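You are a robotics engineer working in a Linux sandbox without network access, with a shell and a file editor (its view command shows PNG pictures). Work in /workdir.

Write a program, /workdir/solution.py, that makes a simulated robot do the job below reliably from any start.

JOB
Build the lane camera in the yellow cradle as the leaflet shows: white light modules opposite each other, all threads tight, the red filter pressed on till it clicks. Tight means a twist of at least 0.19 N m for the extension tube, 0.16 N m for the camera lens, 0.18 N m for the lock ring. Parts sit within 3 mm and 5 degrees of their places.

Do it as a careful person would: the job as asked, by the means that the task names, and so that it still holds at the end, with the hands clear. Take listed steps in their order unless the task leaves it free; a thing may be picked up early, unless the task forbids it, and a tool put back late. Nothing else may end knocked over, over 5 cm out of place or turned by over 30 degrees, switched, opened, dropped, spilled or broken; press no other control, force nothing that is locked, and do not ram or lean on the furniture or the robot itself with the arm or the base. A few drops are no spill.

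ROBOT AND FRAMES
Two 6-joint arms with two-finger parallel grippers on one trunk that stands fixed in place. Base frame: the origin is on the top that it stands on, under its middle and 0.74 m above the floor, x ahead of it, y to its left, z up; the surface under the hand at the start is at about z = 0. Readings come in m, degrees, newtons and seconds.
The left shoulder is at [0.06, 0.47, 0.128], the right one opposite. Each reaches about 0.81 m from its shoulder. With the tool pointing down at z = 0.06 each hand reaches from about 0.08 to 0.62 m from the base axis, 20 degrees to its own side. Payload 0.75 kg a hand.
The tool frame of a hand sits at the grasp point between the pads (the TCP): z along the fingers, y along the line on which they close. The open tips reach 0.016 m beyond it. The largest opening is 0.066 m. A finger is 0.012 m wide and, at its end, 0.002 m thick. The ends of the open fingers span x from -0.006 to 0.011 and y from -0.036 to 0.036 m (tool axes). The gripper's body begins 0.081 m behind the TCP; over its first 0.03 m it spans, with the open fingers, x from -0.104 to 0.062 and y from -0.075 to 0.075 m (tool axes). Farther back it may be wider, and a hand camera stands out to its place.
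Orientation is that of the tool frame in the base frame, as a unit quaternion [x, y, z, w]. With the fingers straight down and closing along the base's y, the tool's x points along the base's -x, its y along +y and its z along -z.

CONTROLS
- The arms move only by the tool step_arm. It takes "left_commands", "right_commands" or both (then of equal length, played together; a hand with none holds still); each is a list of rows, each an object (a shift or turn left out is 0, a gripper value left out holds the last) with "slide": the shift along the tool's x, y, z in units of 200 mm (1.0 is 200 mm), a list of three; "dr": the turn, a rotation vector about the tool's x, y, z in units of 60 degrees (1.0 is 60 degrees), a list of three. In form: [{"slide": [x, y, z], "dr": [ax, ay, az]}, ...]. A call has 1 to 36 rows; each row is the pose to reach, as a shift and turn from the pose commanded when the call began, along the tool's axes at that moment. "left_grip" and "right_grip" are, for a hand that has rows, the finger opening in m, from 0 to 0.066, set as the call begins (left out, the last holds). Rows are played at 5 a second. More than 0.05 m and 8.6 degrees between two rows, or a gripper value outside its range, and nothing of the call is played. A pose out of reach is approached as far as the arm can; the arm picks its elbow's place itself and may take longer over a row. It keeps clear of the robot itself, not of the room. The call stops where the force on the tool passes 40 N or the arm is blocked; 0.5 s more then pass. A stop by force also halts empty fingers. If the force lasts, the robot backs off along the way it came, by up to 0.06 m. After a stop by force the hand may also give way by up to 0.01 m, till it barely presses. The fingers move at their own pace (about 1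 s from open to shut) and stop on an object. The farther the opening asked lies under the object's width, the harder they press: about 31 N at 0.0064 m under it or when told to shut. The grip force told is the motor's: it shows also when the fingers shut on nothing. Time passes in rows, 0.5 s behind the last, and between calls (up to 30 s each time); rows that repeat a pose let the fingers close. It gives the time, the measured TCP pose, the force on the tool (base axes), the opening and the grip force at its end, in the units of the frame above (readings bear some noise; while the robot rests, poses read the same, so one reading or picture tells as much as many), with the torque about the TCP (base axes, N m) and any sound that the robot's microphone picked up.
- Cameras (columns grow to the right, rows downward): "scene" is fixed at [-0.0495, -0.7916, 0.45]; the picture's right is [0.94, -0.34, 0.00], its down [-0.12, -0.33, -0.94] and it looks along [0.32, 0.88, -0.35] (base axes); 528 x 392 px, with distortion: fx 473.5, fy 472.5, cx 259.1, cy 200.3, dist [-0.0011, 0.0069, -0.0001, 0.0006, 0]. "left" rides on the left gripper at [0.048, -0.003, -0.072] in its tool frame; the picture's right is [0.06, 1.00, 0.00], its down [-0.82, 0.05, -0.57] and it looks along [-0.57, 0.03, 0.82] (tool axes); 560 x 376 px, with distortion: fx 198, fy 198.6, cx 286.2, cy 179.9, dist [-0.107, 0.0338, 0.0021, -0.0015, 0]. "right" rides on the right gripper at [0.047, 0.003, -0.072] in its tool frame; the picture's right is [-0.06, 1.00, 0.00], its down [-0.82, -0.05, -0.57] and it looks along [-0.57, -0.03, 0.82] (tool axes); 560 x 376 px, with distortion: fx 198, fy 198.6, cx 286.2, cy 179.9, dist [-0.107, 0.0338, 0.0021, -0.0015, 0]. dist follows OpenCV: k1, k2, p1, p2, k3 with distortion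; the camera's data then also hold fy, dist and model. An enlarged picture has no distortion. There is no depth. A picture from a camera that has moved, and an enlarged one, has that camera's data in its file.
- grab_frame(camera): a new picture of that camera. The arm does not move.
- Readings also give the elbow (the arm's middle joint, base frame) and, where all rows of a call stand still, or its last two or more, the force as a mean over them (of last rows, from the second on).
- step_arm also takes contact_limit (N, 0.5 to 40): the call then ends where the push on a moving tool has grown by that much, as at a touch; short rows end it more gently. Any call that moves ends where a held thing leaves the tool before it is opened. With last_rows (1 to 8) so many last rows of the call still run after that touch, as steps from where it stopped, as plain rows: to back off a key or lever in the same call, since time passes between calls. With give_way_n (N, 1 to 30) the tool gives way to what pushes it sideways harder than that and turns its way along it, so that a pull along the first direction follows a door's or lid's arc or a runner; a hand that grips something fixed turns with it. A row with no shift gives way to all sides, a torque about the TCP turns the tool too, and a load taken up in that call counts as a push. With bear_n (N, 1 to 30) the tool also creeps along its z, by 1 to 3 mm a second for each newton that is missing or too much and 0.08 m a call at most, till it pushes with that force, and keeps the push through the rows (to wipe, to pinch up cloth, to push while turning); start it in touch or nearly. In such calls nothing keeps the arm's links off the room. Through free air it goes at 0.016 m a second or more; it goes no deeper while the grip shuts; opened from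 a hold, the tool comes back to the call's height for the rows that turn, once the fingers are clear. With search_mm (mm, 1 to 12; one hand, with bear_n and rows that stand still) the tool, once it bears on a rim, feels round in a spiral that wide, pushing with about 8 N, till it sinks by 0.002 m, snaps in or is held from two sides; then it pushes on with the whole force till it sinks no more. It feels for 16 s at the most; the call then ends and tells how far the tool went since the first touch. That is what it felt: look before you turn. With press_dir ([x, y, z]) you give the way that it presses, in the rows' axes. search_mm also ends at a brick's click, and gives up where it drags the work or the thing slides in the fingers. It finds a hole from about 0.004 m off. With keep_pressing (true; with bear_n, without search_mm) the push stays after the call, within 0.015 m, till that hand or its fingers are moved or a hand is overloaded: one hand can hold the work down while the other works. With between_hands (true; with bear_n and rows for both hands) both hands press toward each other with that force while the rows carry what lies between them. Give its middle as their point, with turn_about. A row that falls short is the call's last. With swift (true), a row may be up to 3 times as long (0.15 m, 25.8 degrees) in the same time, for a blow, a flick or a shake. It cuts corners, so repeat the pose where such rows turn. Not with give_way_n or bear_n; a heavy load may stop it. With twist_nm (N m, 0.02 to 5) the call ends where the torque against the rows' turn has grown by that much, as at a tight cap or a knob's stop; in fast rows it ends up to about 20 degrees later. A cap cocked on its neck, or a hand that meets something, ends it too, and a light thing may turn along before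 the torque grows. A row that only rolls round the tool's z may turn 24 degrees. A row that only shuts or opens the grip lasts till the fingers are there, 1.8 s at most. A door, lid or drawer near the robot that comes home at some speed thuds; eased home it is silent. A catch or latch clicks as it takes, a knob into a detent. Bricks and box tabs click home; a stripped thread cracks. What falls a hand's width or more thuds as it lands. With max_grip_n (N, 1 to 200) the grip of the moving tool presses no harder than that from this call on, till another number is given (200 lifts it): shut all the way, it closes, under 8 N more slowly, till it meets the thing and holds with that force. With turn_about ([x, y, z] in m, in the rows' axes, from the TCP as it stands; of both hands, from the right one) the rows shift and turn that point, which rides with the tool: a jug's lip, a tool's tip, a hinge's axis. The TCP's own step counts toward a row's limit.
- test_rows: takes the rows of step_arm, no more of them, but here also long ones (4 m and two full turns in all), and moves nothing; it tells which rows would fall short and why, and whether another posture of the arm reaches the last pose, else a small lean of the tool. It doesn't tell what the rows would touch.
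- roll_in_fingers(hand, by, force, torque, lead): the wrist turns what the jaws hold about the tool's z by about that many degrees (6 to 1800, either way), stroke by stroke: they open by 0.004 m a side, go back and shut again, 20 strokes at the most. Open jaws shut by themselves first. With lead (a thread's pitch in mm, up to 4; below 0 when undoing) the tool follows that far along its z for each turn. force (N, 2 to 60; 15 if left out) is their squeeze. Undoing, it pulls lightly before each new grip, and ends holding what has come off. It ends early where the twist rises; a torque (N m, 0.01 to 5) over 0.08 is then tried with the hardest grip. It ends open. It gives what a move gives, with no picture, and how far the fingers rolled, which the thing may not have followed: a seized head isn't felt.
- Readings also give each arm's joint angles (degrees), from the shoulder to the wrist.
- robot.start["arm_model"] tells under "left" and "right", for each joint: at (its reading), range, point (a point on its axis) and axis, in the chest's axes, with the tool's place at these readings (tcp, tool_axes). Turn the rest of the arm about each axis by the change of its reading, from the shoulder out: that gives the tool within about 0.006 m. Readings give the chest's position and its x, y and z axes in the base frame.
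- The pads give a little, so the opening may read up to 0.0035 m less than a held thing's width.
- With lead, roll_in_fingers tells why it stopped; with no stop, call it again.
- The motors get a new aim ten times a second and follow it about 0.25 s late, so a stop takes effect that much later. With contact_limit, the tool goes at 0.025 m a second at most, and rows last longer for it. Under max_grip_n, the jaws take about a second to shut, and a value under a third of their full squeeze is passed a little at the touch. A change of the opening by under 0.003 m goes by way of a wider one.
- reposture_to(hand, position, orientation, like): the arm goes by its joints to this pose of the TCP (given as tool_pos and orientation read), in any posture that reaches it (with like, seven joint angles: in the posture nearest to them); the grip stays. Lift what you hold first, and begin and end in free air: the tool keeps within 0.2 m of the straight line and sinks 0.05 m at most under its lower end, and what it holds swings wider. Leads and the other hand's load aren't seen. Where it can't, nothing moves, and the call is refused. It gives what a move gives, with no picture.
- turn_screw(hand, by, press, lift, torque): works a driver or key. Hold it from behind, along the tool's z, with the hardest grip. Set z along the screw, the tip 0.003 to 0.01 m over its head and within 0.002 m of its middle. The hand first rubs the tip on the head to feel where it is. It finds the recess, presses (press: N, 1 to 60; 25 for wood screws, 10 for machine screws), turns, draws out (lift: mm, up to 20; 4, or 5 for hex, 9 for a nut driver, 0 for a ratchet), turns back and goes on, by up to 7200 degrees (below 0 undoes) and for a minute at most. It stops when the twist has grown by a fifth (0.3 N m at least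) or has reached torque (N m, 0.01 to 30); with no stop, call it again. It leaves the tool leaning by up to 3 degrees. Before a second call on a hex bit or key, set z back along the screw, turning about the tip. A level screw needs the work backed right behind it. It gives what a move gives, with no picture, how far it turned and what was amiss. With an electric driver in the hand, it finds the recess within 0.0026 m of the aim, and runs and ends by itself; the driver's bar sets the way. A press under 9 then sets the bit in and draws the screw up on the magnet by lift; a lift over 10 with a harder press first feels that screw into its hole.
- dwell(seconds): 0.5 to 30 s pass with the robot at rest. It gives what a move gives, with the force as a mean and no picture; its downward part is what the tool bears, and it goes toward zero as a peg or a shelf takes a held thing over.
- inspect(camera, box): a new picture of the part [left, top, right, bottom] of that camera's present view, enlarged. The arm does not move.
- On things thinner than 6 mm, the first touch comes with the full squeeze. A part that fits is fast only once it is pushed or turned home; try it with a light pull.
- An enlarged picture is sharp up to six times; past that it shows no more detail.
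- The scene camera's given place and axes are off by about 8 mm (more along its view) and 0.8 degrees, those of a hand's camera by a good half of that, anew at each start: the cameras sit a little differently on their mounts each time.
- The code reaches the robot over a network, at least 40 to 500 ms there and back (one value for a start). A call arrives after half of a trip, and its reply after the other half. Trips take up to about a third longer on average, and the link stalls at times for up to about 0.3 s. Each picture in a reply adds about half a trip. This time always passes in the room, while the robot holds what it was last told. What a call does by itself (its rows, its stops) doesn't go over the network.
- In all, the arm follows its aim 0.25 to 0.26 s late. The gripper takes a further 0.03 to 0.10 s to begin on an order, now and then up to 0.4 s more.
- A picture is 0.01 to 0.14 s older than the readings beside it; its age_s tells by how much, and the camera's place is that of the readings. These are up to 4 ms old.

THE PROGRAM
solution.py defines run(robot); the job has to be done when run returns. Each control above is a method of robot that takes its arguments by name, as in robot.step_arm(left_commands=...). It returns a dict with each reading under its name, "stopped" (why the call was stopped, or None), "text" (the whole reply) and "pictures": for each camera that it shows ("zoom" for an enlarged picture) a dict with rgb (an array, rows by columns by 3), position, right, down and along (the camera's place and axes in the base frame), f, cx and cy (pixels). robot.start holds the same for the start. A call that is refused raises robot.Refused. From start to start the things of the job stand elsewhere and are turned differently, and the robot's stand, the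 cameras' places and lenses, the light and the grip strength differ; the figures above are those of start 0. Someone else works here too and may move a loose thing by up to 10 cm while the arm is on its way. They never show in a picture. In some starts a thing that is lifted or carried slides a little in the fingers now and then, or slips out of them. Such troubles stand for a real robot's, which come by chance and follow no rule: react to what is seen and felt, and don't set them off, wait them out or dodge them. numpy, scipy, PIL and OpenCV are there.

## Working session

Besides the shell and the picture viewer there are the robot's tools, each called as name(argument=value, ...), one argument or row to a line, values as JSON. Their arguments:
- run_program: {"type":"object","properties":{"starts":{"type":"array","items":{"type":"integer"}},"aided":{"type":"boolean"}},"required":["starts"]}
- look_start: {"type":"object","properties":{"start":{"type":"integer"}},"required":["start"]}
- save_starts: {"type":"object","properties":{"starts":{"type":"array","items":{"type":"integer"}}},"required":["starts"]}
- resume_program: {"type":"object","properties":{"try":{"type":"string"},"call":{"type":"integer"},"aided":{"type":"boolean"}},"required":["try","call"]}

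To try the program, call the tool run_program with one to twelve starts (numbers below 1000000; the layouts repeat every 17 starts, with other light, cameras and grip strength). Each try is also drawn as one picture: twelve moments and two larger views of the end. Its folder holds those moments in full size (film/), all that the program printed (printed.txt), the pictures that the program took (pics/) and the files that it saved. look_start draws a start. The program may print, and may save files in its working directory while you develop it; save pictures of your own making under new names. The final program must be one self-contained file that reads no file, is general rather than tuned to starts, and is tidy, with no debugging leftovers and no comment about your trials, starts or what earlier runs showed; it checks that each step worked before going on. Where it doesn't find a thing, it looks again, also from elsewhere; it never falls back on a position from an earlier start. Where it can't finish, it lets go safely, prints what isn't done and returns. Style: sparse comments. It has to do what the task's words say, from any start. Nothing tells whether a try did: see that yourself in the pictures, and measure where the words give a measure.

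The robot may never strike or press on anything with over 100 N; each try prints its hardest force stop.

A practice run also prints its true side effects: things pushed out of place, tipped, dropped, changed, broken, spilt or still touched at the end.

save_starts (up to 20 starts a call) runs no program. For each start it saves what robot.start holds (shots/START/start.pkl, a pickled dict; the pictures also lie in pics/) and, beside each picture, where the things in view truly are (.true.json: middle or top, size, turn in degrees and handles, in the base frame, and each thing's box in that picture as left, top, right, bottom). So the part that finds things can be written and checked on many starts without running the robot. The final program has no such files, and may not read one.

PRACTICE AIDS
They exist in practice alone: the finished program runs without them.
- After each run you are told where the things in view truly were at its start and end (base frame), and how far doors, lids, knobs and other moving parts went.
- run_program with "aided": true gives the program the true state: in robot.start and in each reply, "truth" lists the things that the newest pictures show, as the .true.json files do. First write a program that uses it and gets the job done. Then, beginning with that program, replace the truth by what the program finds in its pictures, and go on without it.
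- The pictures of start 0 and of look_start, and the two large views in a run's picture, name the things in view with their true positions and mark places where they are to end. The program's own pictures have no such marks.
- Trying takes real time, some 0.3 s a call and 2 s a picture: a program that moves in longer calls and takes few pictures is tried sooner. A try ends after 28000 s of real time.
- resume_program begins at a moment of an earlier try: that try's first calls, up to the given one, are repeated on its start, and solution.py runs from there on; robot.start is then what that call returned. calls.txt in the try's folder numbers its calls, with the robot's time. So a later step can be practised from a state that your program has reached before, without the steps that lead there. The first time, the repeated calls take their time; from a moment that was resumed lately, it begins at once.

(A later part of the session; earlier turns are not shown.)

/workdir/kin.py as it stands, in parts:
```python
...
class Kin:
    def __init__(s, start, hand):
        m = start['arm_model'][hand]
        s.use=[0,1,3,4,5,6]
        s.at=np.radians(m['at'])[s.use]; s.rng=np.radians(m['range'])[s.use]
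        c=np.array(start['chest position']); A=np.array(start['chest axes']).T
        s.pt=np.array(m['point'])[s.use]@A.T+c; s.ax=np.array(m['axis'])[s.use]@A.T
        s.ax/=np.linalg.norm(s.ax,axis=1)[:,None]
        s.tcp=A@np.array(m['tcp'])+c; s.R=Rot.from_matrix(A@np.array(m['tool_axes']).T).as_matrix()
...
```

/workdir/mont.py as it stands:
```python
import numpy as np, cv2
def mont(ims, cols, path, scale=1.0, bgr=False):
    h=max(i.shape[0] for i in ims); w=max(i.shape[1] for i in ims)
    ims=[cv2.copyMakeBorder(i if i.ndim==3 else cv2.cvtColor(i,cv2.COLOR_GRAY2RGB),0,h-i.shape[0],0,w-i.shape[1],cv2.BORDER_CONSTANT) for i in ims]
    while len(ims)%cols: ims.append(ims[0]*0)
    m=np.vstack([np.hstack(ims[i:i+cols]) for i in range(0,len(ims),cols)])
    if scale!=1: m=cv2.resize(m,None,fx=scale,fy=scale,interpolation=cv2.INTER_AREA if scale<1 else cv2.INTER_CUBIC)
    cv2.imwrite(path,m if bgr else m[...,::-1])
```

run_program(
  starts=[9,15],
  aided=true,
)

```text
start 9: the program ran to its end; ended at 56 s after 84 calls; force stops 0; side effects: none; picture: runs/008_start9/film.png
truly, at the start (base frame, m): camera body middle [0.404, 0.146, 0.026], turned 34.0 degrees; ring light housing middle [0.144, -0.159, 0.014], turned -48.0 degrees; white light module middle [0.221, -0.052, 0.011], turned -130.0 degrees; red light module middle [0.322, 0.08, 0.011], turned -173.0 degrees; red light module middle [0.434, -0.367, 0.011], turned 172.0 degrees; white light module middle [0.162, -0.34, 0.011], turned 90.0 degrees; red light module middle [0.288, -0.155, 0.011], turned -174.0 degrees; red light module middle [0.508, -0.277, 0.011], turned 50.0 degrees; window cover middle [0.413, -0.155, 0.008], turned -87.0 degrees; extension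 tube middle [0.311, 0.344, 0.012], turned 47.0 degrees; camera lens middle [0.126, 0.0, 0.044], turned -75.0 degrees; lock ring middle [0.408, 0.022, 0.007], turned -171.0 degrees; red filter middle [0.222, 0.057, 0.009], turned -22.0 degrees; leaflet middle [0.6, -0.001, 0.133], turned -89.0 degrees; optics holder middle [0.32, 0.23, 0.005], turned -90.0 degrees; module holder middle [0.3, -0.31, 0.005], turned -90.0 degrees
truly, at the end (base frame, m): camera body middle [0.404, 0.146, 0.026], turned 34.0 degrees; ring light housing middle [0.144, -0.159, 0.014], turned -48.0 degrees; white light module middle [0.221, -0.052, 0.011], turned -130.0 degrees; red light module middle [0.322, 0.08, 0.011], turned -173.0 degrees; red light module middle [0.434, -0.367, 0.011], turned 172.0 degrees; white light module middle [0.162, -0.34, 0.011], turned 90.0 degrees; red light module middle [0.288, -0.155, 0.011], turned -174.0 degrees; red light module middle [0.508, -0.277, 0.011], turned 50.0 degrees; window cover middle [0.413, -0.155, 0.008], turned -87.0 degrees; extension tube middle [0.311, 0.344, 0.012], turned 47.0 degrees; camera lens middle [0.126, 0.0, 0.044], turned -75.0 degrees; lock ring middle [0.408, 0.022, 0.007], turned -171.0 degrees; red filter middle [0.222, 0.057, 0.009], turned -22.0 degrees; steel nest pin middle [0.3, -0.486, 0.041], turned -90.0 degrees; brass datum pin middle [0.354, -0.486, 0.041], turned -90.0 degrees; steel nest pin middle [0.246, -0.486, 0.041], turned -90.0 degrees

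start 15: the program ran to its end; ended at 57 s after 84 calls; force stops 0; side effects: none; picture: runs/008_start15/film.png
truly, at the start (base frame, m): camera body middle [0.2, -0.033, 0.026], turned 72.0 degrees; ring light housing middle [0.146, -0.152, 0.014], turned 10.0 degrees; red light module middle [0.201, 0.046, 0.011], turned -79.0 degrees; red light module middle [0.196, -0.327, 0.011], turned -31.0 degrees; white light module middle [0.497, -0.212, 0.011], turned -88.0 degrees; red light module middle [0.24, -0.129, 0.011], turned 74.0 degrees; red light module middle [0.421, -0.397, 0.011], turned 17.0 degrees; window cover middle [0.387, -0.108, 0.008], turned -64.0 degrees; extension tube middle [0.112, 0.197, 0.012], turned 60.0 degrees; camera lens middle [0.437, 0.197, 0.02], turned -116.0 degrees; lock ring middle [0.286, 0.171, 0.007], turned -122.0 degrees; red filter middle [0.37, 0.196, 0.009], turned 61.0 degrees; module holder middle [0.3, -0.26, 0.005], turned -90.0 degrees; optics holder middle [0.334, 0.316, 0.005], turned -79.0 degrees; leaflet middle [0.585, 0.066, 0.133], turned -87.0 degrees; steel nest pin middle [0.3, -0.436, 0.041], turned -90.0 degrees
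truly, at the end (base frame, m): camera body middle [0.2, -0.033, 0.026], turned 72.0 degrees; ring light housing middle [0.146, -0.152, 0.014], turned 10.0 degrees; red light module middle [0.201, 0.046, 0.011], turned -79.0 degrees; red light module middle [0.196, -0.327, 0.011], turned -31.0 degrees; white light module middle [0.497, -0.212, 0.011], turned -88.0 degrees; red light module middle [0.24, -0.129, 0.011], turned 74.0 degrees; red light module middle [0.421, -0.397, 0.011], turned 17.0 degrees; window cover middle [0.387, -0.108, 0.008], turned -64.0 degrees; extension tube middle [0.112, 0.197, 0.012], turned 60.0 degrees; camera lens middle [0.437, 0.197, 0.02], turned -116.0 degrees; lock ring middle [0.286, 0.171, 0.007], turned -122.0 degrees; red filter middle [0.37, 0.196, 0.009], turned 61.0 degrees; steel nest pin middle [0.3, -0.436, 0.041], turned -90.0 degrees; brass datum pin middle [0.354, -0.436, 0.041], turned -90.0 degrees; steel nest pin middle [0.246, -0.436, 0.041], turned -90.0 degrees; steel nest pin middle [0.3, -0.49, 0.041], turned -90.0 degrees
```

```bash
cd /workdir; python3 -c "
import pickle
from mont import *
s,o=pickle.load(open('runs/008_start9/data.pkl','rb'))
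print([(n,h,b,round(z['pictures']['zoom']['f'])) for n,h,r,z,b in o])
mont([z['pictures']['zoom']['rgb'] for n,h,r,z,b in o[:12]],3,'tmp/a.png')
mont([z['pictures']['zoom']['rgb'] for n,h,r,z,b in o[12:]],3,'tmp/b.png')
"
```

```text
[('camera body', 'left', [188, 80, 383, 210], 540), ('camera body', 'left', [218, 180, 341, 263], 875), ('red light module', 'left', [233, 103, 337, 173], 1036), ('red light module', 'left', [232, 181, 327, 245], 1147), ('extension tube', 'left', [220, 94, 353, 184], 801), ('extension tube', 'left', [233, 181, 328, 245], 1147), ('camera lens', 'left', [173, 60, 396, 209], 464), ('camera lens', 'left', [196, 178, 360, 288], 647), ('lock ring', 'left', [209, 90, 362, 193], 697), ('lock ring', 'left', [231, 179, 328, 244], 1124), ('red filter', 'left', [224, 95, 349, 179], 858), ('red filter', 'left', [232, 180, 327, 244], 1147), ('ring light housing', 'right', [130, 34, 446, 246], 320), ('ring light housing', 'right', [191, 148, 394, 284], 519), ('white light module', 'right', [235, 104, 339, 174], 1036), ('white light module', 'right', [244, 183, 340, 247], 1135), ('window cover', 'right', [135, 36, 441, 241], 331), ('window cover', 'right', [193, 148, 391, 280], 534), ('cradle', 'right', [112, 26, 462, 261], 289), ('cradle', 'right', [180, 142, 404, 292], 467)]
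```

View /workdir/tmp/a.png

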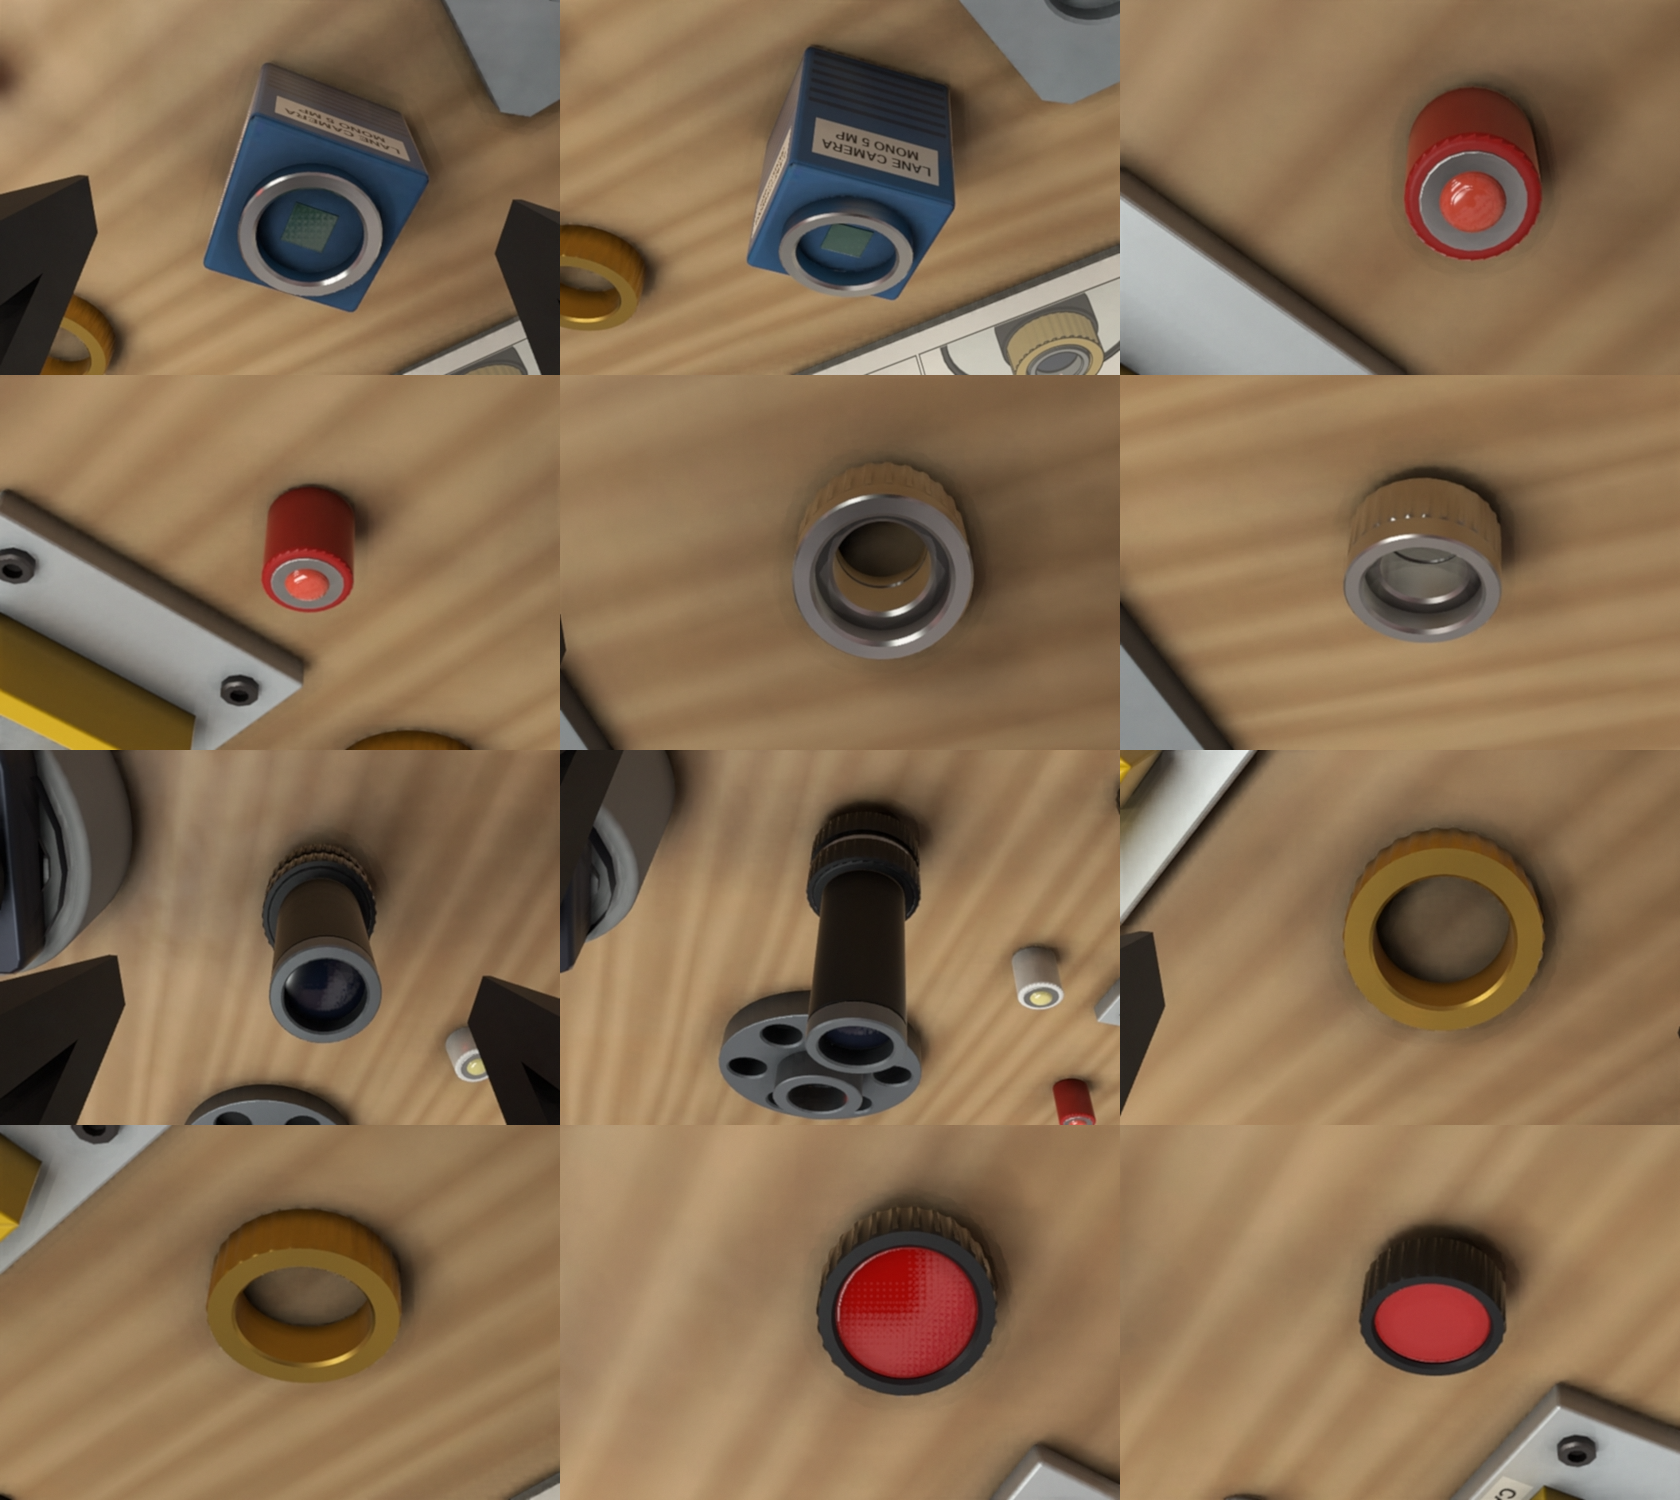

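View /workdir/tmp/b.png

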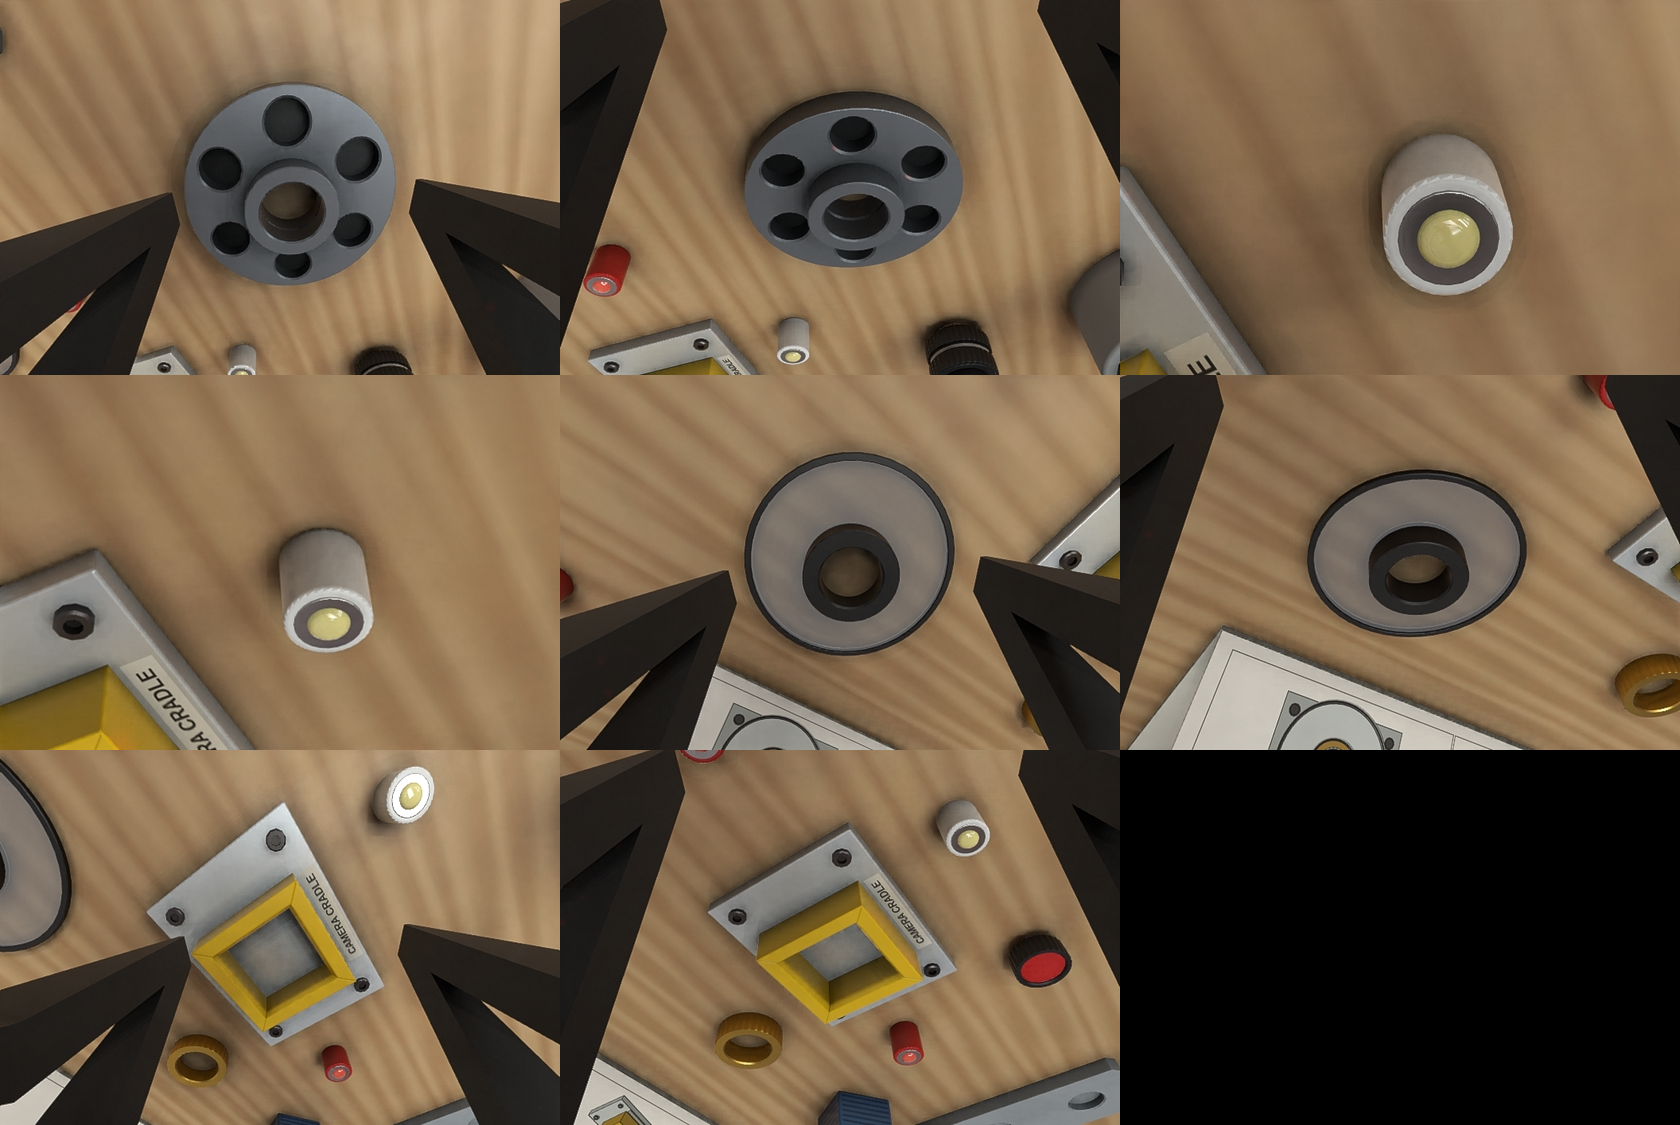

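```bash
cd /workdir; mkdir -p src; cat > src/a_vision.py <<'EOF'
import numpy as np
import cv2
from scipy.spatial.transform import Rotation as Rot

MM = 1e-3
UP = np.array([0.0, 0.0, 1.0])


def unit(v):
    return v / np.maximum(np.linalg.norm(v, axis=-1, keepdims=True), 1e-12)


def expm(w):
    return cv2.Rodrigues(np.asarray(w, float))[0]


def logm(R):
    return Rot.from_matrix(R).as_rotvec()


def rotz(a):
    return expm([0, 0, a])


def frame(p=(0, 0, 0), R=None):
    T = np.eye(4)
    T[:3, 3] = p
    if R is not None:
        T[:3, :3] = R
    return T


def inv(T):
    return frame(-T[:3, :3].T @ T[:3, 3], T[:3, :3].T)


def apply(T, X):
    return X @ T[:3, :3].T + T[:3, 3]


def nudge(T, d):
    """Shift a pose by d[:3] and turn it by d[3:] about its own origin, in the outer axes."""
    return frame(T[:3, 3] + d[:3], expm(d[3:]) @ T[:3, :3])


def diff(A, B):
    return np.r_[A[:3, 3] - B[:3, 3], logm(A[:3, :3] @ B[:3, :3].T)]


class View:
    """A picture with its lens; T is the camera's pose in the frame that is worked in."""

    def __init__(self, pic):
        self.rgb = pic['rgb']
        self.h, self.w = self.rgb.shape[:2]
        self.f = np.array([pic['f'], pic.get('fy', pic['f'])])
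        self.c = np.array([pic['cx'], pic['cy']])
        self.dist = np.array(pic.get('dist', np.zeros(5)), float)
        axes = np.array([pic['right'], pic['down'], pic['along']]).T
        self.read = frame(pic['position'], Rot.from_matrix(axes).as_matrix())
        self.T = self.read.copy()
        self.img = cv2.GaussianBlur(np.sqrt(self.rgb.astype(np.float32) + 8), (0, 0), 0.7)
        self.clear = None

    def project(self, X):
        c = (X - self.T[:3, 3]) @ self.T[:3, :3]
        z = np.maximum(c[..., 2], 1e-3)
        x, y = c[..., 0] / z, c[..., 1] / z
        k1, k2, p1, p2, _ = self.dist
        if k1:
            r2 = np.minimum(x * x + y * y, 9)
            g = 1 + k1 * r2 + k2 * r2 * r2
            x, y = (x * g + 2 * p1 * x * y + p2 * (r2 + 2 * x * x), y * g + p1 * (r2 + 2 * y * y) + 2 * p2 * x * y)
        return np.stack([x, y], -1) * self.f + self.c

    def rays(self, uv):
        uv = np.asarray(uv, float)
        K = np.array([[self.f[0], 0, self.c[0]], [0, self.f[1], self.c[1]], [0, 0, 1]])
        stop = (cv2.TERM_CRITERIA_COUNT, 30, 0)
        n = cv2.undistortPointsIter(uv.reshape(-1, 1, 2), K, self.dist, None, None, stop).reshape(-1, 2)
        return (unit(np.c_[n, np.ones(len(n))]) @ self.T[:3, :3].T).reshape(uv.shape[:-1] + (3,))

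    def on_plane(self, uv, z):
        d = self.rays(uv)
        return self.T[:3, 3] + d * ((z - self.T[2, 3]) / np.minimum(d[..., 2:], -1e-3))

    def sees(self, uv, margin=2):
        u, v = uv[..., 0], uv[..., 1]
        ok = (u > margin) & (v > margin) & (u < self.w - 1 - margin) & (v < self.h - 1 - margin)
        if self.clear is not None:
            ok &= self.clear[np.clip(v, 0, self.h - 1).astype(int), np.clip(u, 0, self.w - 1).astype(int)]
        return ok

    def sample(self, img, uv):
        flat = uv.reshape(-1, 2).astype(np.float32)
        n = len(flat)
        flat = np.pad(flat, ((0, -n % 256), (0, 0))).reshape(-1, 256, 2)
        out = cv2.remap(img, flat, None, cv2.INTER_LINEAR, borderMode=cv2.BORDER_REPLICATE)
        return out.reshape((-1,) + img.shape[2:])[:n].reshape(uv.shape[:-1] + img.shape[2:])

    def scale(self, X):
        """Pixels for each metre at X."""
        return self.f[0] / max((X - self.T[:3, 3]) @ self.T[:3, 2], 0.02)


class Shape:
    """A part as the edges that show on it and the solids that hide them; sizes are given in mm."""

    def __init__(self):
        self.points, self.tangents, self.tags = np.zeros((0, 3)), np.zeros((0, 3)), np.zeros(0, int)
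        self.sides, self.tubes, self.boxes = [], [], []

    def _add(self, points, tangents):
        self.tags = np.r_[self.tags, np.full(len(points), self.tags.max(initial=-1) + 1)]
        self.points = np.vstack([self.points, points * MM])
        self.tangents = np.vstack([self.tangents, tangents])
        return self

    def circle(self, r, z, at=(0, 0), n=60):
        a = (np.arange(n) + 0.5) * 2 * np.pi / n
        c, s = np.cos(a), np.sin(a)
        return self._add(np.c_[at[0] + r * c, at[1] + r * s, np.full(n, z)], np.c_[-s, c, 0 * a])

    def line(self, a, b, n=16):
        a, b = np.array(a, float), np.array(b, float)
        t = np.linspace(0.1, 0.9, n)[:, None]
        return self._add(a + t * (b - a), np.tile(unit(b - a), (n, 1)))

    def rect(self, hx, hy, z, n=16):
        c = [(hx, hy, z), (-hx, hy, z), (-hx, -hy, z), (hx, -hy, z)]
        for i in range(4):
            self.line(c[i - 1], c[i], n)
        return self

    def tube(self, r_in, r_out, z0, z1, side=0):
        self.tubes.append(np.array([r_in, r_out, z0, z1]) * MM)
        if side:
            self.sides.append((r_out * MM, z0 * MM, z1 * MM, side))
        return self

    def box(self, lo, hi):
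        self.boxes.append(np.array([lo, hi]) * MM)
        return self

    def outline(self, eye):
        """Edge points, tangents and tags for a camera at eye, in the part's frame."""
        P, D, G = [self.points], [self.tangents], [self.tags]
        tag = self.tags.max(initial=-1)
        rho, bearing = np.hypot(eye[0], eye[1]), np.arctan2(eye[1], eye[0])
        for r, z0, z1, n in self.sides:
            for sign in (1, -1):
                tag += 1
                a = bearing + sign * np.arccos(min(r / max(rho, 1e-6), 1))
                P.append(np.c_[np.full(n, r * np.cos(a)), np.full(n, r * np.sin(a)),
                               z0 + (z1 - z0) * np.linspace(0.12, 0.88, n)])
                D.append(np.tile(UP, (n, 1)))
                G.append(np.full(n, tag))
        return np.vstack(P), np.vstack(D), np.concatenate(G)

    def hides(self, P, eye, slack=0.25 * MM):
        """Which of the points P lie behind this part as seen from eye."""
        d = eye - P
        d = np.where(np.abs(d) < 1e-9, 1e-9, d)
        hit = np.zeros(len(P), bool)
        a, b, c = (d[:, :2] ** 2).sum(1), (P[:, :2] * d[:, :2]).sum(1), (P[:, :2] ** 2).sum(1)
        for r_in, r_out, z0, z1 in self.tubes:
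            ta, tb = (z0 + slack - P[:, 2]) / d[:, 2], (z1 - slack - P[:, 2]) / d[:, 2]
            t0, t1 = np.maximum(np.minimum(ta, tb), 0), np.minimum(np.maximum(ta, tb), 1)
            tm = np.clip(-b / a, t0, np.maximum(t0, t1))
            near = a * tm * tm + 2 * b * tm + c
            far = np.maximum(a * t0 * t0 + 2 * b * t0, a * t1 * t1 + 2 * b * t1) + c
            hit |= (t1 > t0) & (near < (r_out - slack) ** 2) & (far > (r_in + slack if r_in else 0) ** 2)
        for lo, hi in self.boxes:
            ta, tb = (lo + slack - P) / d, (hi - slack - P) / d
            hit |= np.minimum(np.maximum(ta, tb).min(1), 1) > np.maximum(np.minimum(ta, tb).max(1), 0)
        return hit


def visible_edges(view, shape, T, others=()):
    """The shape's edges that the view should show: points, pixels, pixel normals and tags."""
    eye = view.T[:3, 3]
    local = apply(inv(T), eye)
    P, D, tags = shape.outline(local)
    ok = ~shape.hides(P, local)
    X = apply(T, P)
    for other, To in others:
        back = inv(To)
        ok &= ~other.hides(apply(back, X), apply(back, eye), -0.7 * MM)
    uv = view.project(X)
    t = view.project(X + D @ T[:3, :3].T * 1e-4) - uv
    ok &= view.sees(uv) & ((X - eye) @ view.T[:3, 2] > 0.02)
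    return X[ok], uv[ok], unit(t[ok])[:, ::-1] * [1, -1], tags[ok]


def find_edges(view, uv, normals, reach):
    """Offset along each normal to the likeliest edge within reach pixels, and its weight."""
    n = int(np.ceil(reach)) + 2
    s = np.arange(-n, n + 1.0)
    along = normals[:, ::-1] * [1, -1]
    at = uv[:, None, None] + s[:, None, None] * normals[:, None, None] \
        + np.array([-1.5, 0, 1.5])[:, None] * along[:, None, None]
    colour = view.sample(view.img, at).mean(2)
    g = np.linalg.norm(colour[:, 2:] - colour[:, :-2], axis=-1)
    mid = g[:, 1:-1]
    worth = np.where((mid >= g[:, :-2]) & (mid >= g[:, 2:]), mid / (mid + 1.2), 0) * np.exp(-(s[2:-2] / reach) ** 2)
    k = worth.argmax(1)
    i = np.arange(len(uv))
    lo, peak, hi = g[i, k], g[i, k + 1], g[i, k + 2]
    offset = s[2:-2][k] + np.clip(0.5 * (lo - hi) / np.minimum(lo - 2 * peak + hi, -1e-6), -0.5, 0.5)
    return offset, np.where(worth[i, k] > 0, np.clip((peak - 0.2) / 0.6, 0, 1), 0)


def edge_rows(view, X, uv, normals, pivot):
    """How the edge offsets change when the points shift and turn about pivot."""
    J = np.stack([((view.project(X + e * 1e-4) - uv) * normals).sum(1) * 1e4 for e in np.eye(3)], 1)
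    return np.c_[J, np.cross(X - pivot, J)]
EOF
cat > dev.py <<'EOF'
import pickle, glob, json, sys
for f in sorted(glob.glob('/workdir/src/[a-f]_*.py')):
    exec(compile(open(f).read(), f, 'exec'))
from mont import mont
np.set_printoptions(precision=2, suppress=True, linewidth=200)
def overlay(view, items, k=1, col=(0,255,0), img=None):
    im = cv2.resize(view.rgb, None, fx=k, fy=k, interpolation=cv2.INTER_CUBIC) if img is None else img
    for i,(shape,T) in enumerate(items):
        X,uv,n,tags = visible_edges(view, shape, T, items[:i]+items[i+1:])
        for p in uv:
            q=((p+0.5)*k-0.5)*16
            cv2.circle(im,(int(q[0]),int(q[1])),14,col,-1,cv2.LINE_AA,4)
    return im
EOF
python3 -c "
from dev import *
s,o=pickle.load(open('runs/008_start15/data.pkl','rb'))
print([(n,h) for n,h,r,z,b in o])
mont([z['pictures']['zoom']['rgb'] for n,h,r,z,b in o if n in('camera lens','cradle','extension tube')],2,'tmp/a.png',1.4)
n,h,r,z,b=o[0]
print({k:v for k,v in z['pictures']['zoom'].items() if k!='rgb'}); print({k:v for k,v in r['pictures'][h].items() if k!='rgb'},b)
"
```

```text
[('red light module', 'left'), ('red light module', 'left'), ('extension tube', 'left'), ('extension tube', 'left'), ('camera lens', 'left'), ('camera lens', 'left'), ('lock ring', 'left'), ('lock ring', 'left'), ('red filter', 'left'), ('red filter', 'left'), ('camera body', 'right'), ('camera body', 'right'), ('ring light housing', 'right'), ('ring light housing', 'right'), ('white light module', 'right'), ('white light module', 'right'), ('window cover', 'right'), ('window cover', 'right'), ('cradle', 'right'), ('cradle', 'right')]
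{'position': array([0.18, 0.11, 0.17]), 'right': array([ 0.93,  0.37, -0.  ]), 'down': array([ 0.3 , -0.76,  0.57]), 'along': array([ 0.21, -0.53, -0.82]), 'f': 1030.5, 'cx': 293.8, 'cy': 405.1, 'age_s': 0.024}
{'position': array([0.18, 0.11, 0.17]), 'right': array([ 0.93,  0.37, -0.  ]), 'down': array([ 0.3 , -0.76,  0.57]), 'along': array([ 0.21, -0.53, -0.82]), 'f': 198.0, 'cx': 286.2, 'cy': 179.9, 'fy': 198.6, 'dist': array([-0.11,  0.03,  0.  , -0.  ,  0.  ]), 'model': 'radial', 'age_s': 0.027} [231, 104, 336, 174]
```

View /workdir/tmp/a.png

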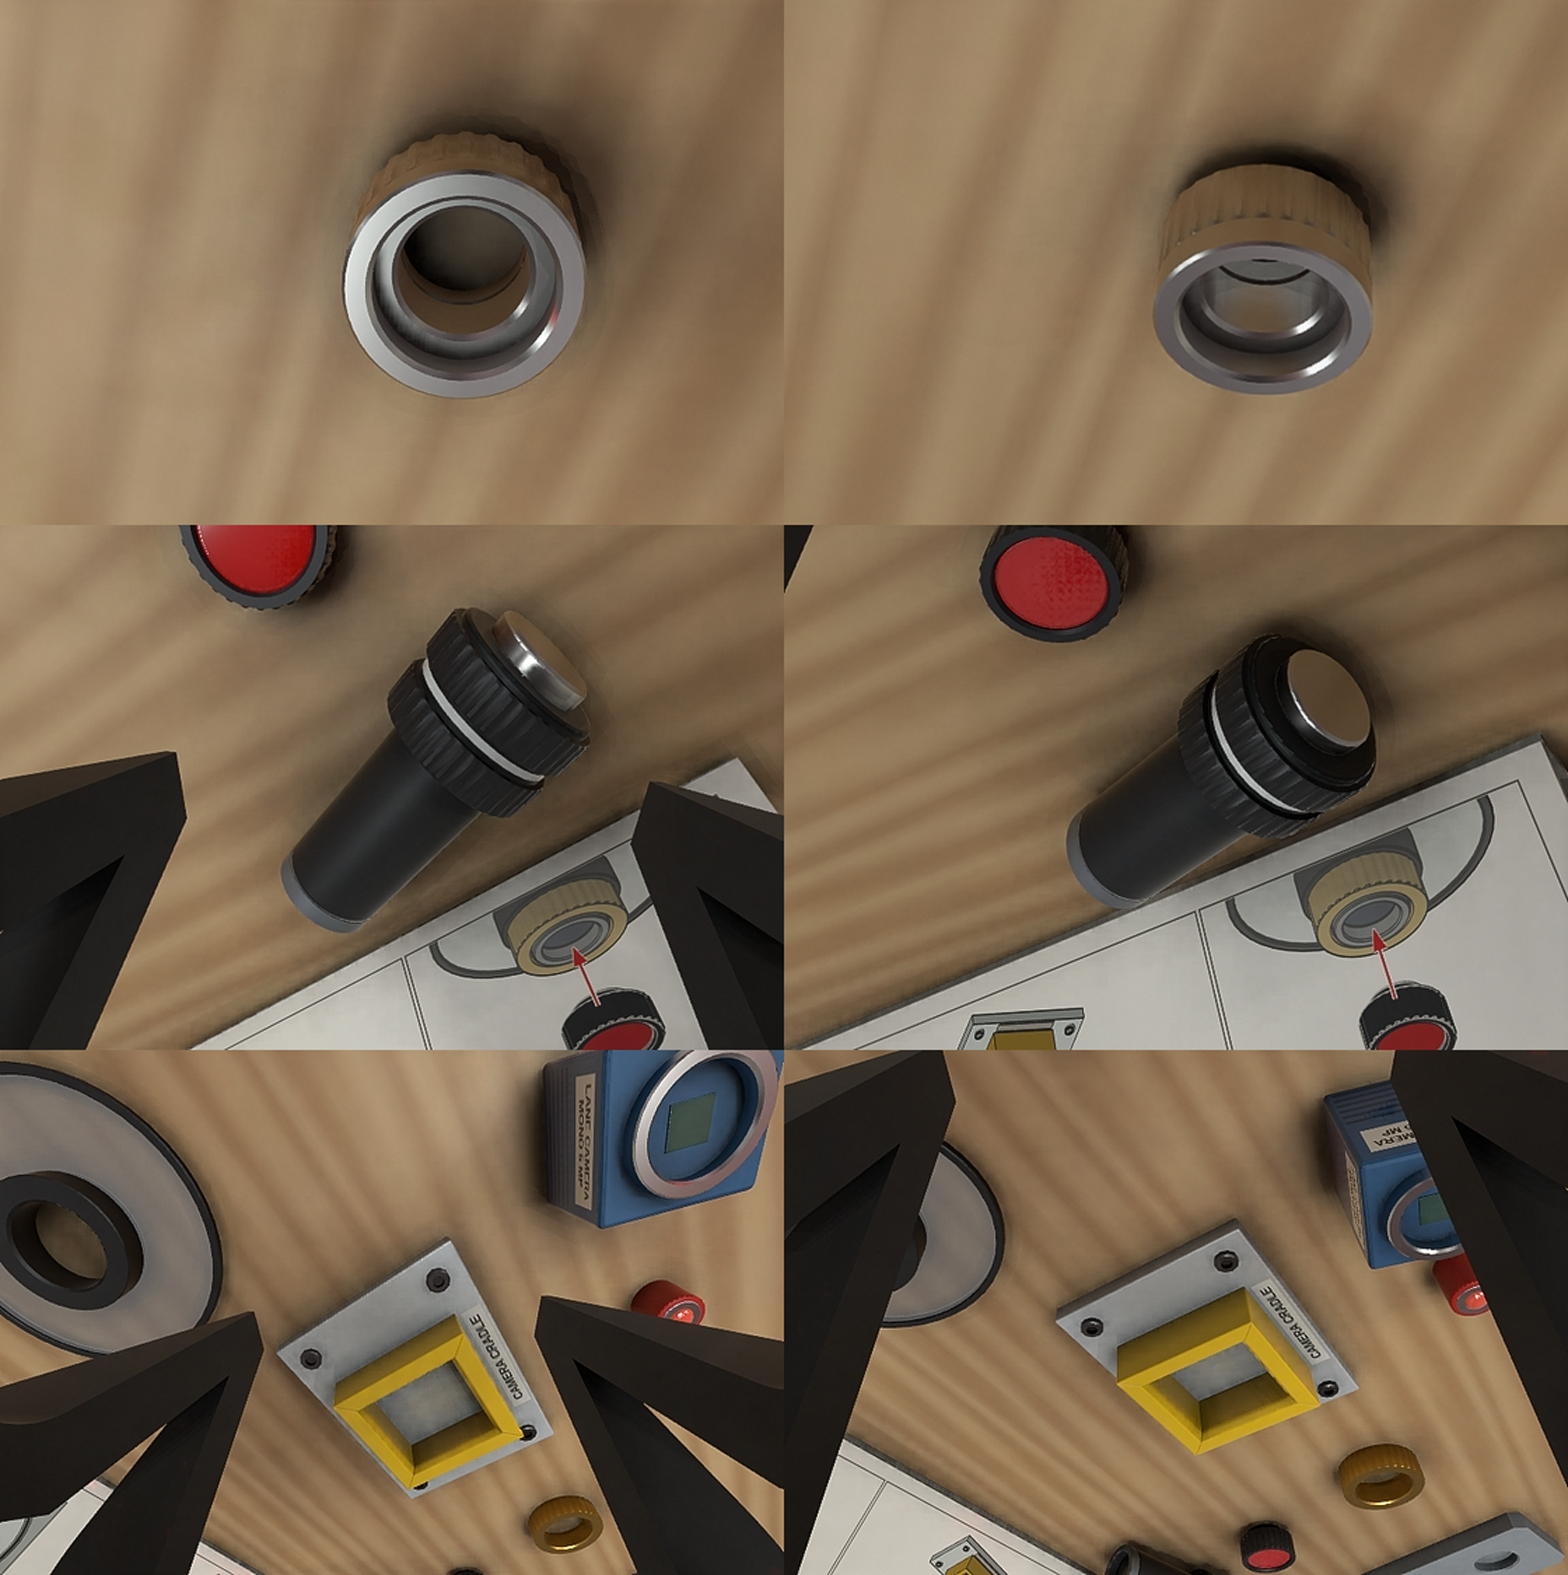

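```bash
cd /workdir; cat >> src/a_vision.py <<'EOF'


def edge_field(view, shrink):
    """Edge direction (as a doubled angle) times edge strength, at a reduced size."""
    img = cv2.resize(view.img, None, fx=shrink, fy=shrink, interpolation=cv2.INTER_AREA) if shrink < 1 else view.img
    gx, gy = (cv2.Sobel(img, cv2.CV_32F, *d, ksize=3, scale=0.25) for d in ((1, 0), (0, 1)))
    xx, yy, xy = (gx * gx).sum(2), (gy * gy).sum(2), (gx * gy).sum(2)
    field = np.dstack([xx - yy, 2 * xy]) / (xx + yy + 0.8 ** 2)[..., None]
    return cv2.GaussianBlur(field, (0, 0), 0.6)


def search(view, shape, T, radius, yaws=(0,), others=(), grain=1.0 * MM):
    """The level shift (within radius) and turn of T at which the shape matches best, and its score."""
    middle = apply(T, shape.points.mean(0))
    scale = view.scale(middle)
    shrink = min(1.0, 1 / (scale * grain))
    field = edge_field(view, shrink)
    n = int(radius * scale * shrink) + 1
    field = cv2.copyMakeBorder(field, n, n, n, n, cv2.BORDER_CONSTANT)
    best = (-1.0, T)
    for yaw in yaws:
        Ty = nudge(T, np.r_[0, 0, 0, 0, 0, yaw])
        _, uv, normals, _ = visible_edges(view, shape, Ty, others)
        if len(uv) < 20:
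            continue
        px = np.round((uv + 0.5) * shrink - 0.5).astype(int).clip(0, np.array(field.shape[1::-1]) - 2 * n - 1)
        lo, hi = px.min(0), px.max(0) + 1
        stencil = np.zeros((hi[1] - lo[1], hi[0] - lo[0], 2), np.float32)
        doubled = np.c_[normals[:, 0] ** 2 - normals[:, 1] ** 2, 2 * normals[:, 0] * normals[:, 1]]
        np.add.at(stencil, (px[:, 1] - lo[1], px[:, 0] - lo[0]), doubled / len(uv))
        scores = cv2.matchTemplate(field[lo[1]:hi[1] + 2 * n, lo[0]:hi[0] + 2 * n], stencil, cv2.TM_CCORR)
        _, score, _, at = cv2.minMaxLoc(scores)
        if score > best[0]:
            found = view.on_plane(view.project(middle) + (np.array(at) - n) / shrink, middle[2])
            best = (score, nudge(Ty, np.r_[found - middle, 0, 0, 0]))
    return best[1], best[0]


def edge_terms(view, shape, T, reach, others=()):
    """Normal equations of the edge fit for a nudge of T, and the share of edges that are met."""
    X, uv, normals, _ = visible_edges(view, shape, T, others)
    if len(X) < 12:
        return np.zeros((6, 6)), np.zeros(6), 0.0
    scale = view.scale(X.mean(0))
    span = max(reach * scale, 2.0)
    offset, weight = find_edges(view, uv, normals, span)
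    noise = np.hypot(0.3, 0.15 * MM * scale)
    met = np.mean(weight * np.exp(-0.5 * (offset / (2 * noise)) ** 2))
    weight = weight / (1 + (offset / (0.4 * span)) ** 2) ** 2 / noise ** 2 * min(1.0, 40 / len(X))
    J = edge_rows(view, X, uv, normals, T[:3, 3])
    return J.T @ (J * weight[:, None]), J.T @ (weight * offset), met


def fit(view, shape, T, prior, sigma, others=(), reaches=(2.0, 1.5, 1.0, 1.0, 0.7, 0.7, 0.5, 0.5, 0.5)):
    """Refine T on the picture's edges, held to prior by sigma. Gives pose, information and match."""
    W = np.diag(1 / np.asarray(sigma, float) ** 2) if np.ndim(sigma) == 1 else np.linalg.inv(sigma)
    for reach in reaches:
        H, g, met = edge_terms(view, shape, T, reach * MM, others)
        T = nudge(T, np.linalg.solve(H + W, g + W @ diff(prior, T)))
    return T, H, met
EOF
cat > geo.py <<'EOF'
from dev import *
def body(d):
    s=Shape().rect(22,22,d['h']).rect(22,22,0).circle(d['ro'],52).circle(d['ri'],52).box([-22,-22,0],[22,22,d['h']]).tube(d['ri'],d['ro'],d['h'],52)
    for x in(-22,22):
        for y in(-22,22): s.line([x,y,0],[x,y,d['h']],10)
    return s.circle(d['ro'],d['h'])
def tube(d): return Shape().circle(d['ro'],23).circle(d['ri'],23).circle(d['rb'],d['zb']).circle(17,d['z0']).tube(d['ri'],d['ro'],d['z0'],23,6).tube(d['rb'],17,d['z0'],d['zb'])
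def lens(d): return Shape().circle(d['r'],88).circle(d['ri'],88).circle(d['r'],d['zg']).circle(21,d['z1']).circle(21,d['z0']).circle(d['rw'],d['zw']).circle(d['rp'],0).tube(0,d['r'],d['z1'],88,20).tube(0,21,d['z0'],d['zw']-3,5).tube(0,21,d['zw']+3,d['z1'],5).tube(0,d['rp'],0,d['z0'])
def housing(d):
    s=Shape().circle(54,d['h'],n=100).circle(54,0,n=100).circle(d['rh'],28).circle(d['rb'],28).circle(d['rh'],d['h']).tube(d['rb'],54,0,d['h']).tube(d['rb'],d['rh'],0,28)
    for k in range(6): s.circle(d['rp'],d['h'],(d['R']*np.cos(k*np.pi/3),d['R']*np.sin(k*np.pi/3)),30)
    return s
def module(d): return Shape().circle(10,d['h']).circle(d['r1'],d['h1']).circle(d['r2'],d['h2']).circle(10,0).tube(0,10,0,d['h'],10)
def cover(d): return Shape().circle(54,d['h'],n=100).circle(d['r1'],d['h'],n=100).circle(d['rh'],15).circle(d['rb'],15).circle(d['rh'],d['h2']).circle(d['rb'],0).tube(d['rb'],d['rh'],0,15)
def ring(d): return Shape().circle(d['ro'],13).circle(d['ri'],13).circle(d['ri2'],0).circle(22,0).tube(d['ri2'],22,0,13,5)
def filt(d): return Shape().circle(d['ro'],17).circle(d['ri'],d['zi']).circle(16,d['z0']).tube(0,16,d['z0'],d['zi']-.1,5)
def cradle(d):
    s=Shape().rect(d['px'],d['py'],d['pz'],24).rect(d['o'],d['o'],d['h']).rect(d['o'],d['o'],d['pz']).rect(d['i'],d['i'],d['pz'])
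    o,i=d['o'],d['i']
    for x in(-1,1):
        for y in(-1,1): s.circle(d['sr'],d['pz']+1,(x*d['sx'],y*d['sy']),16).line([x*o,y*o,d['pz']],[x*o,y*o,d['h']],6)
    for lo,hi in(([-o,-o],[-i,o]),([i,-o],[o,o]),([-o,-o],[o,-i]),([-o,i],[o,o])): s.box(lo+[0],hi+[d['h']-1.5])
    return s
G={'camera body':(body,dict(h=47,ro=17,ri=13.5)),'extension tube':(tube,dict(ro=16.5,ri=13.5,rb=10,zb=17,z0=5)),
'camera lens':(lens,dict(r=15,ri=12,zg=82,z1=33,z0=6,rw=19.5,zw=20,rp=12.5)),'ring light housing':(housing,dict(h=16,rh=23,rb=16,rp=11,R=39)),
'red light module':(module,dict(h=20,r1=7.5,h1=20.3,r2=4.5,h2=20.5)),'white light module':(module,dict(h=20,r1=7.5,h1=20.3,r2=4.5,h2=20.5)),
'window cover':(cover,dict(h=3,r1=51,rh=23,rb=15.5,h2=3)),'lock ring':(ring,dict(ro=21.5,ri=15.5,ri2=15)),'red filter':(filt,dict(ro=15.7,ri=12.5,zi=16.5,z0=5)),
'cradle':(cradle,dict(px=45,py=55,pz=6,o=30,i=23,h=24,sx=35,sy=45,sr=4.5))}
def load():
    obs={}
    for run,cy in (('008_start9',-0.02),('008_start15',0.03)):
        s,o=pickle.load(open(f'runs/{run}/data.pkl','rb'))
        for n,h,r,z,b in o:
            if n=='cradle': T=frame([0.30,cy,0])
            else:
                t=[t for t in s['truth'] if t['name']==n][0]
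                if t['tilt']>10: continue
                T=frame([*t['centre'][:2],0],rotz(np.radians(t['yaw'])))
            obs.setdefault(n,[]).append([View(z['pictures']['zoom']),T])
    return obs
if __name__=='__main__':
    obs=load(); ims=[]
    for n in sys.argv[1:]:
        f,d=G[n]; sh=f(d)
        for v,T in obs[n][:3]:
            T0=T
            T,sc=search(v,sh,T,0.03,np.radians([-6,0,6]) if n!='ring light housing' else np.radians(np.arange(-30,30,5)))
            T,H,met=fit(v,sh,T,T,[.01,.01,.005,.04,.04,.1])
            print(n,round(sc,2),round(met,2),diff(T,T0)*[1e3,1e3,1e3,57,57,57])
            im=overlay(v,[(sh,T)]); ims.append(im[:,110:450])
    mont(ims,6,'tmp/a.png',0.85)
EOF
python3 geo.py "camera body" "extension tube" "camera lens" "ring light housing" "red light module" "window cover" "lock ring" "red filter" cradle
```

```text
camera body 0.7 0.58 [ 3.35  8.92  3.1   1.62 -0.58 -3.97]
camera body 0.76 0.58 [-0.23  3.95 -0.44  1.65  0.13 -3.48]
camera body 0.69 0.43 [-2.86 -2.87 -2.61  1.01  0.4   1.65]
extension tube 0.66 0.58 [-1.48  9.66  3.61  0.44  2.09 -5.98]
extension tube 0.65 0.85 [-4.16  7.69  4.11  2.18  0.17 -5.95]
extension tube 0.78 0.69 [ 9.67  5.7   0.42  0.97 -2.12 -5.98]
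camera lens 0.6 0.42 [13.85  7.32 -2.09  0.78 -0.12 -5.98]
camera lens 0.6 0.47 [ 6.64  0.9   0.05  0.76 -0.71 -5.97]
ring light housing 0.71 0.71 [-4.25  3.61  0.8   0.39 -1.92  3.1 ]
ring light housing 0.65 0.47 [-5.61  7.31  2.46 -0.13 -0.94  3.1 ]
ring light housing 0.64 0.51 [ 0.43 -4.15 -3.24 -3.   -0.97  0.95]
red light module 0.76 0.77 [ 4.42 12.24 10.09  1.16 -1.26 -5.97]
red light module 0.79 0.73 [-0.51 10.35  6.32  0.5  -2.37 -5.98]
red light module 0.81 0.83 [ 5.68  8.36  7.11 -0.74 -2.62 -5.98]
window cover 0.7 0.63 [-3.09  4.23  2.59 -0.18 -2.1   5.97]
window cover 0.71 0.52 [-3.52  9.16  3.61 -0.21 -0.81 -5.97]
window cover 0.76 0.53 [-3.03 -4.04  1.76  1.11  1.01 -5.97]
lock ring 0.63 0.25 [ 4.8  11.3   1.04  1.5  -0.9  -5.96]
lock ring 0.71 0.7 [-0.73  7.88  2.34  1.76 -1.12 -5.96]
lock ring 0.67 0.76 [ 3.96  9.03  4.61  1.13 -2.98 -5.91]
red filter 0.75 0.85 [ 7.92 11.6   7.58  1.43 -1.16 -5.97]
red filter 0.79 0.77 [ 3.1   9.98  2.78  2.   -1.49 -5.97]
red filter 0.75 0.85 [ 1.05  9.74  3.98  1.86 -1.73 -5.96]
cradle 0.44 0.22 [ 3.93  8.13  2.47 -2.79 -0.19 -0.01]
cradle 0.43 0.25 [ 8.97 13.24  0.88  0.13  2.22  0.88]
cradle 0.5 0.33 [ 5.75 -8.26  2.55 -2.16  1.48 -0.31]
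```

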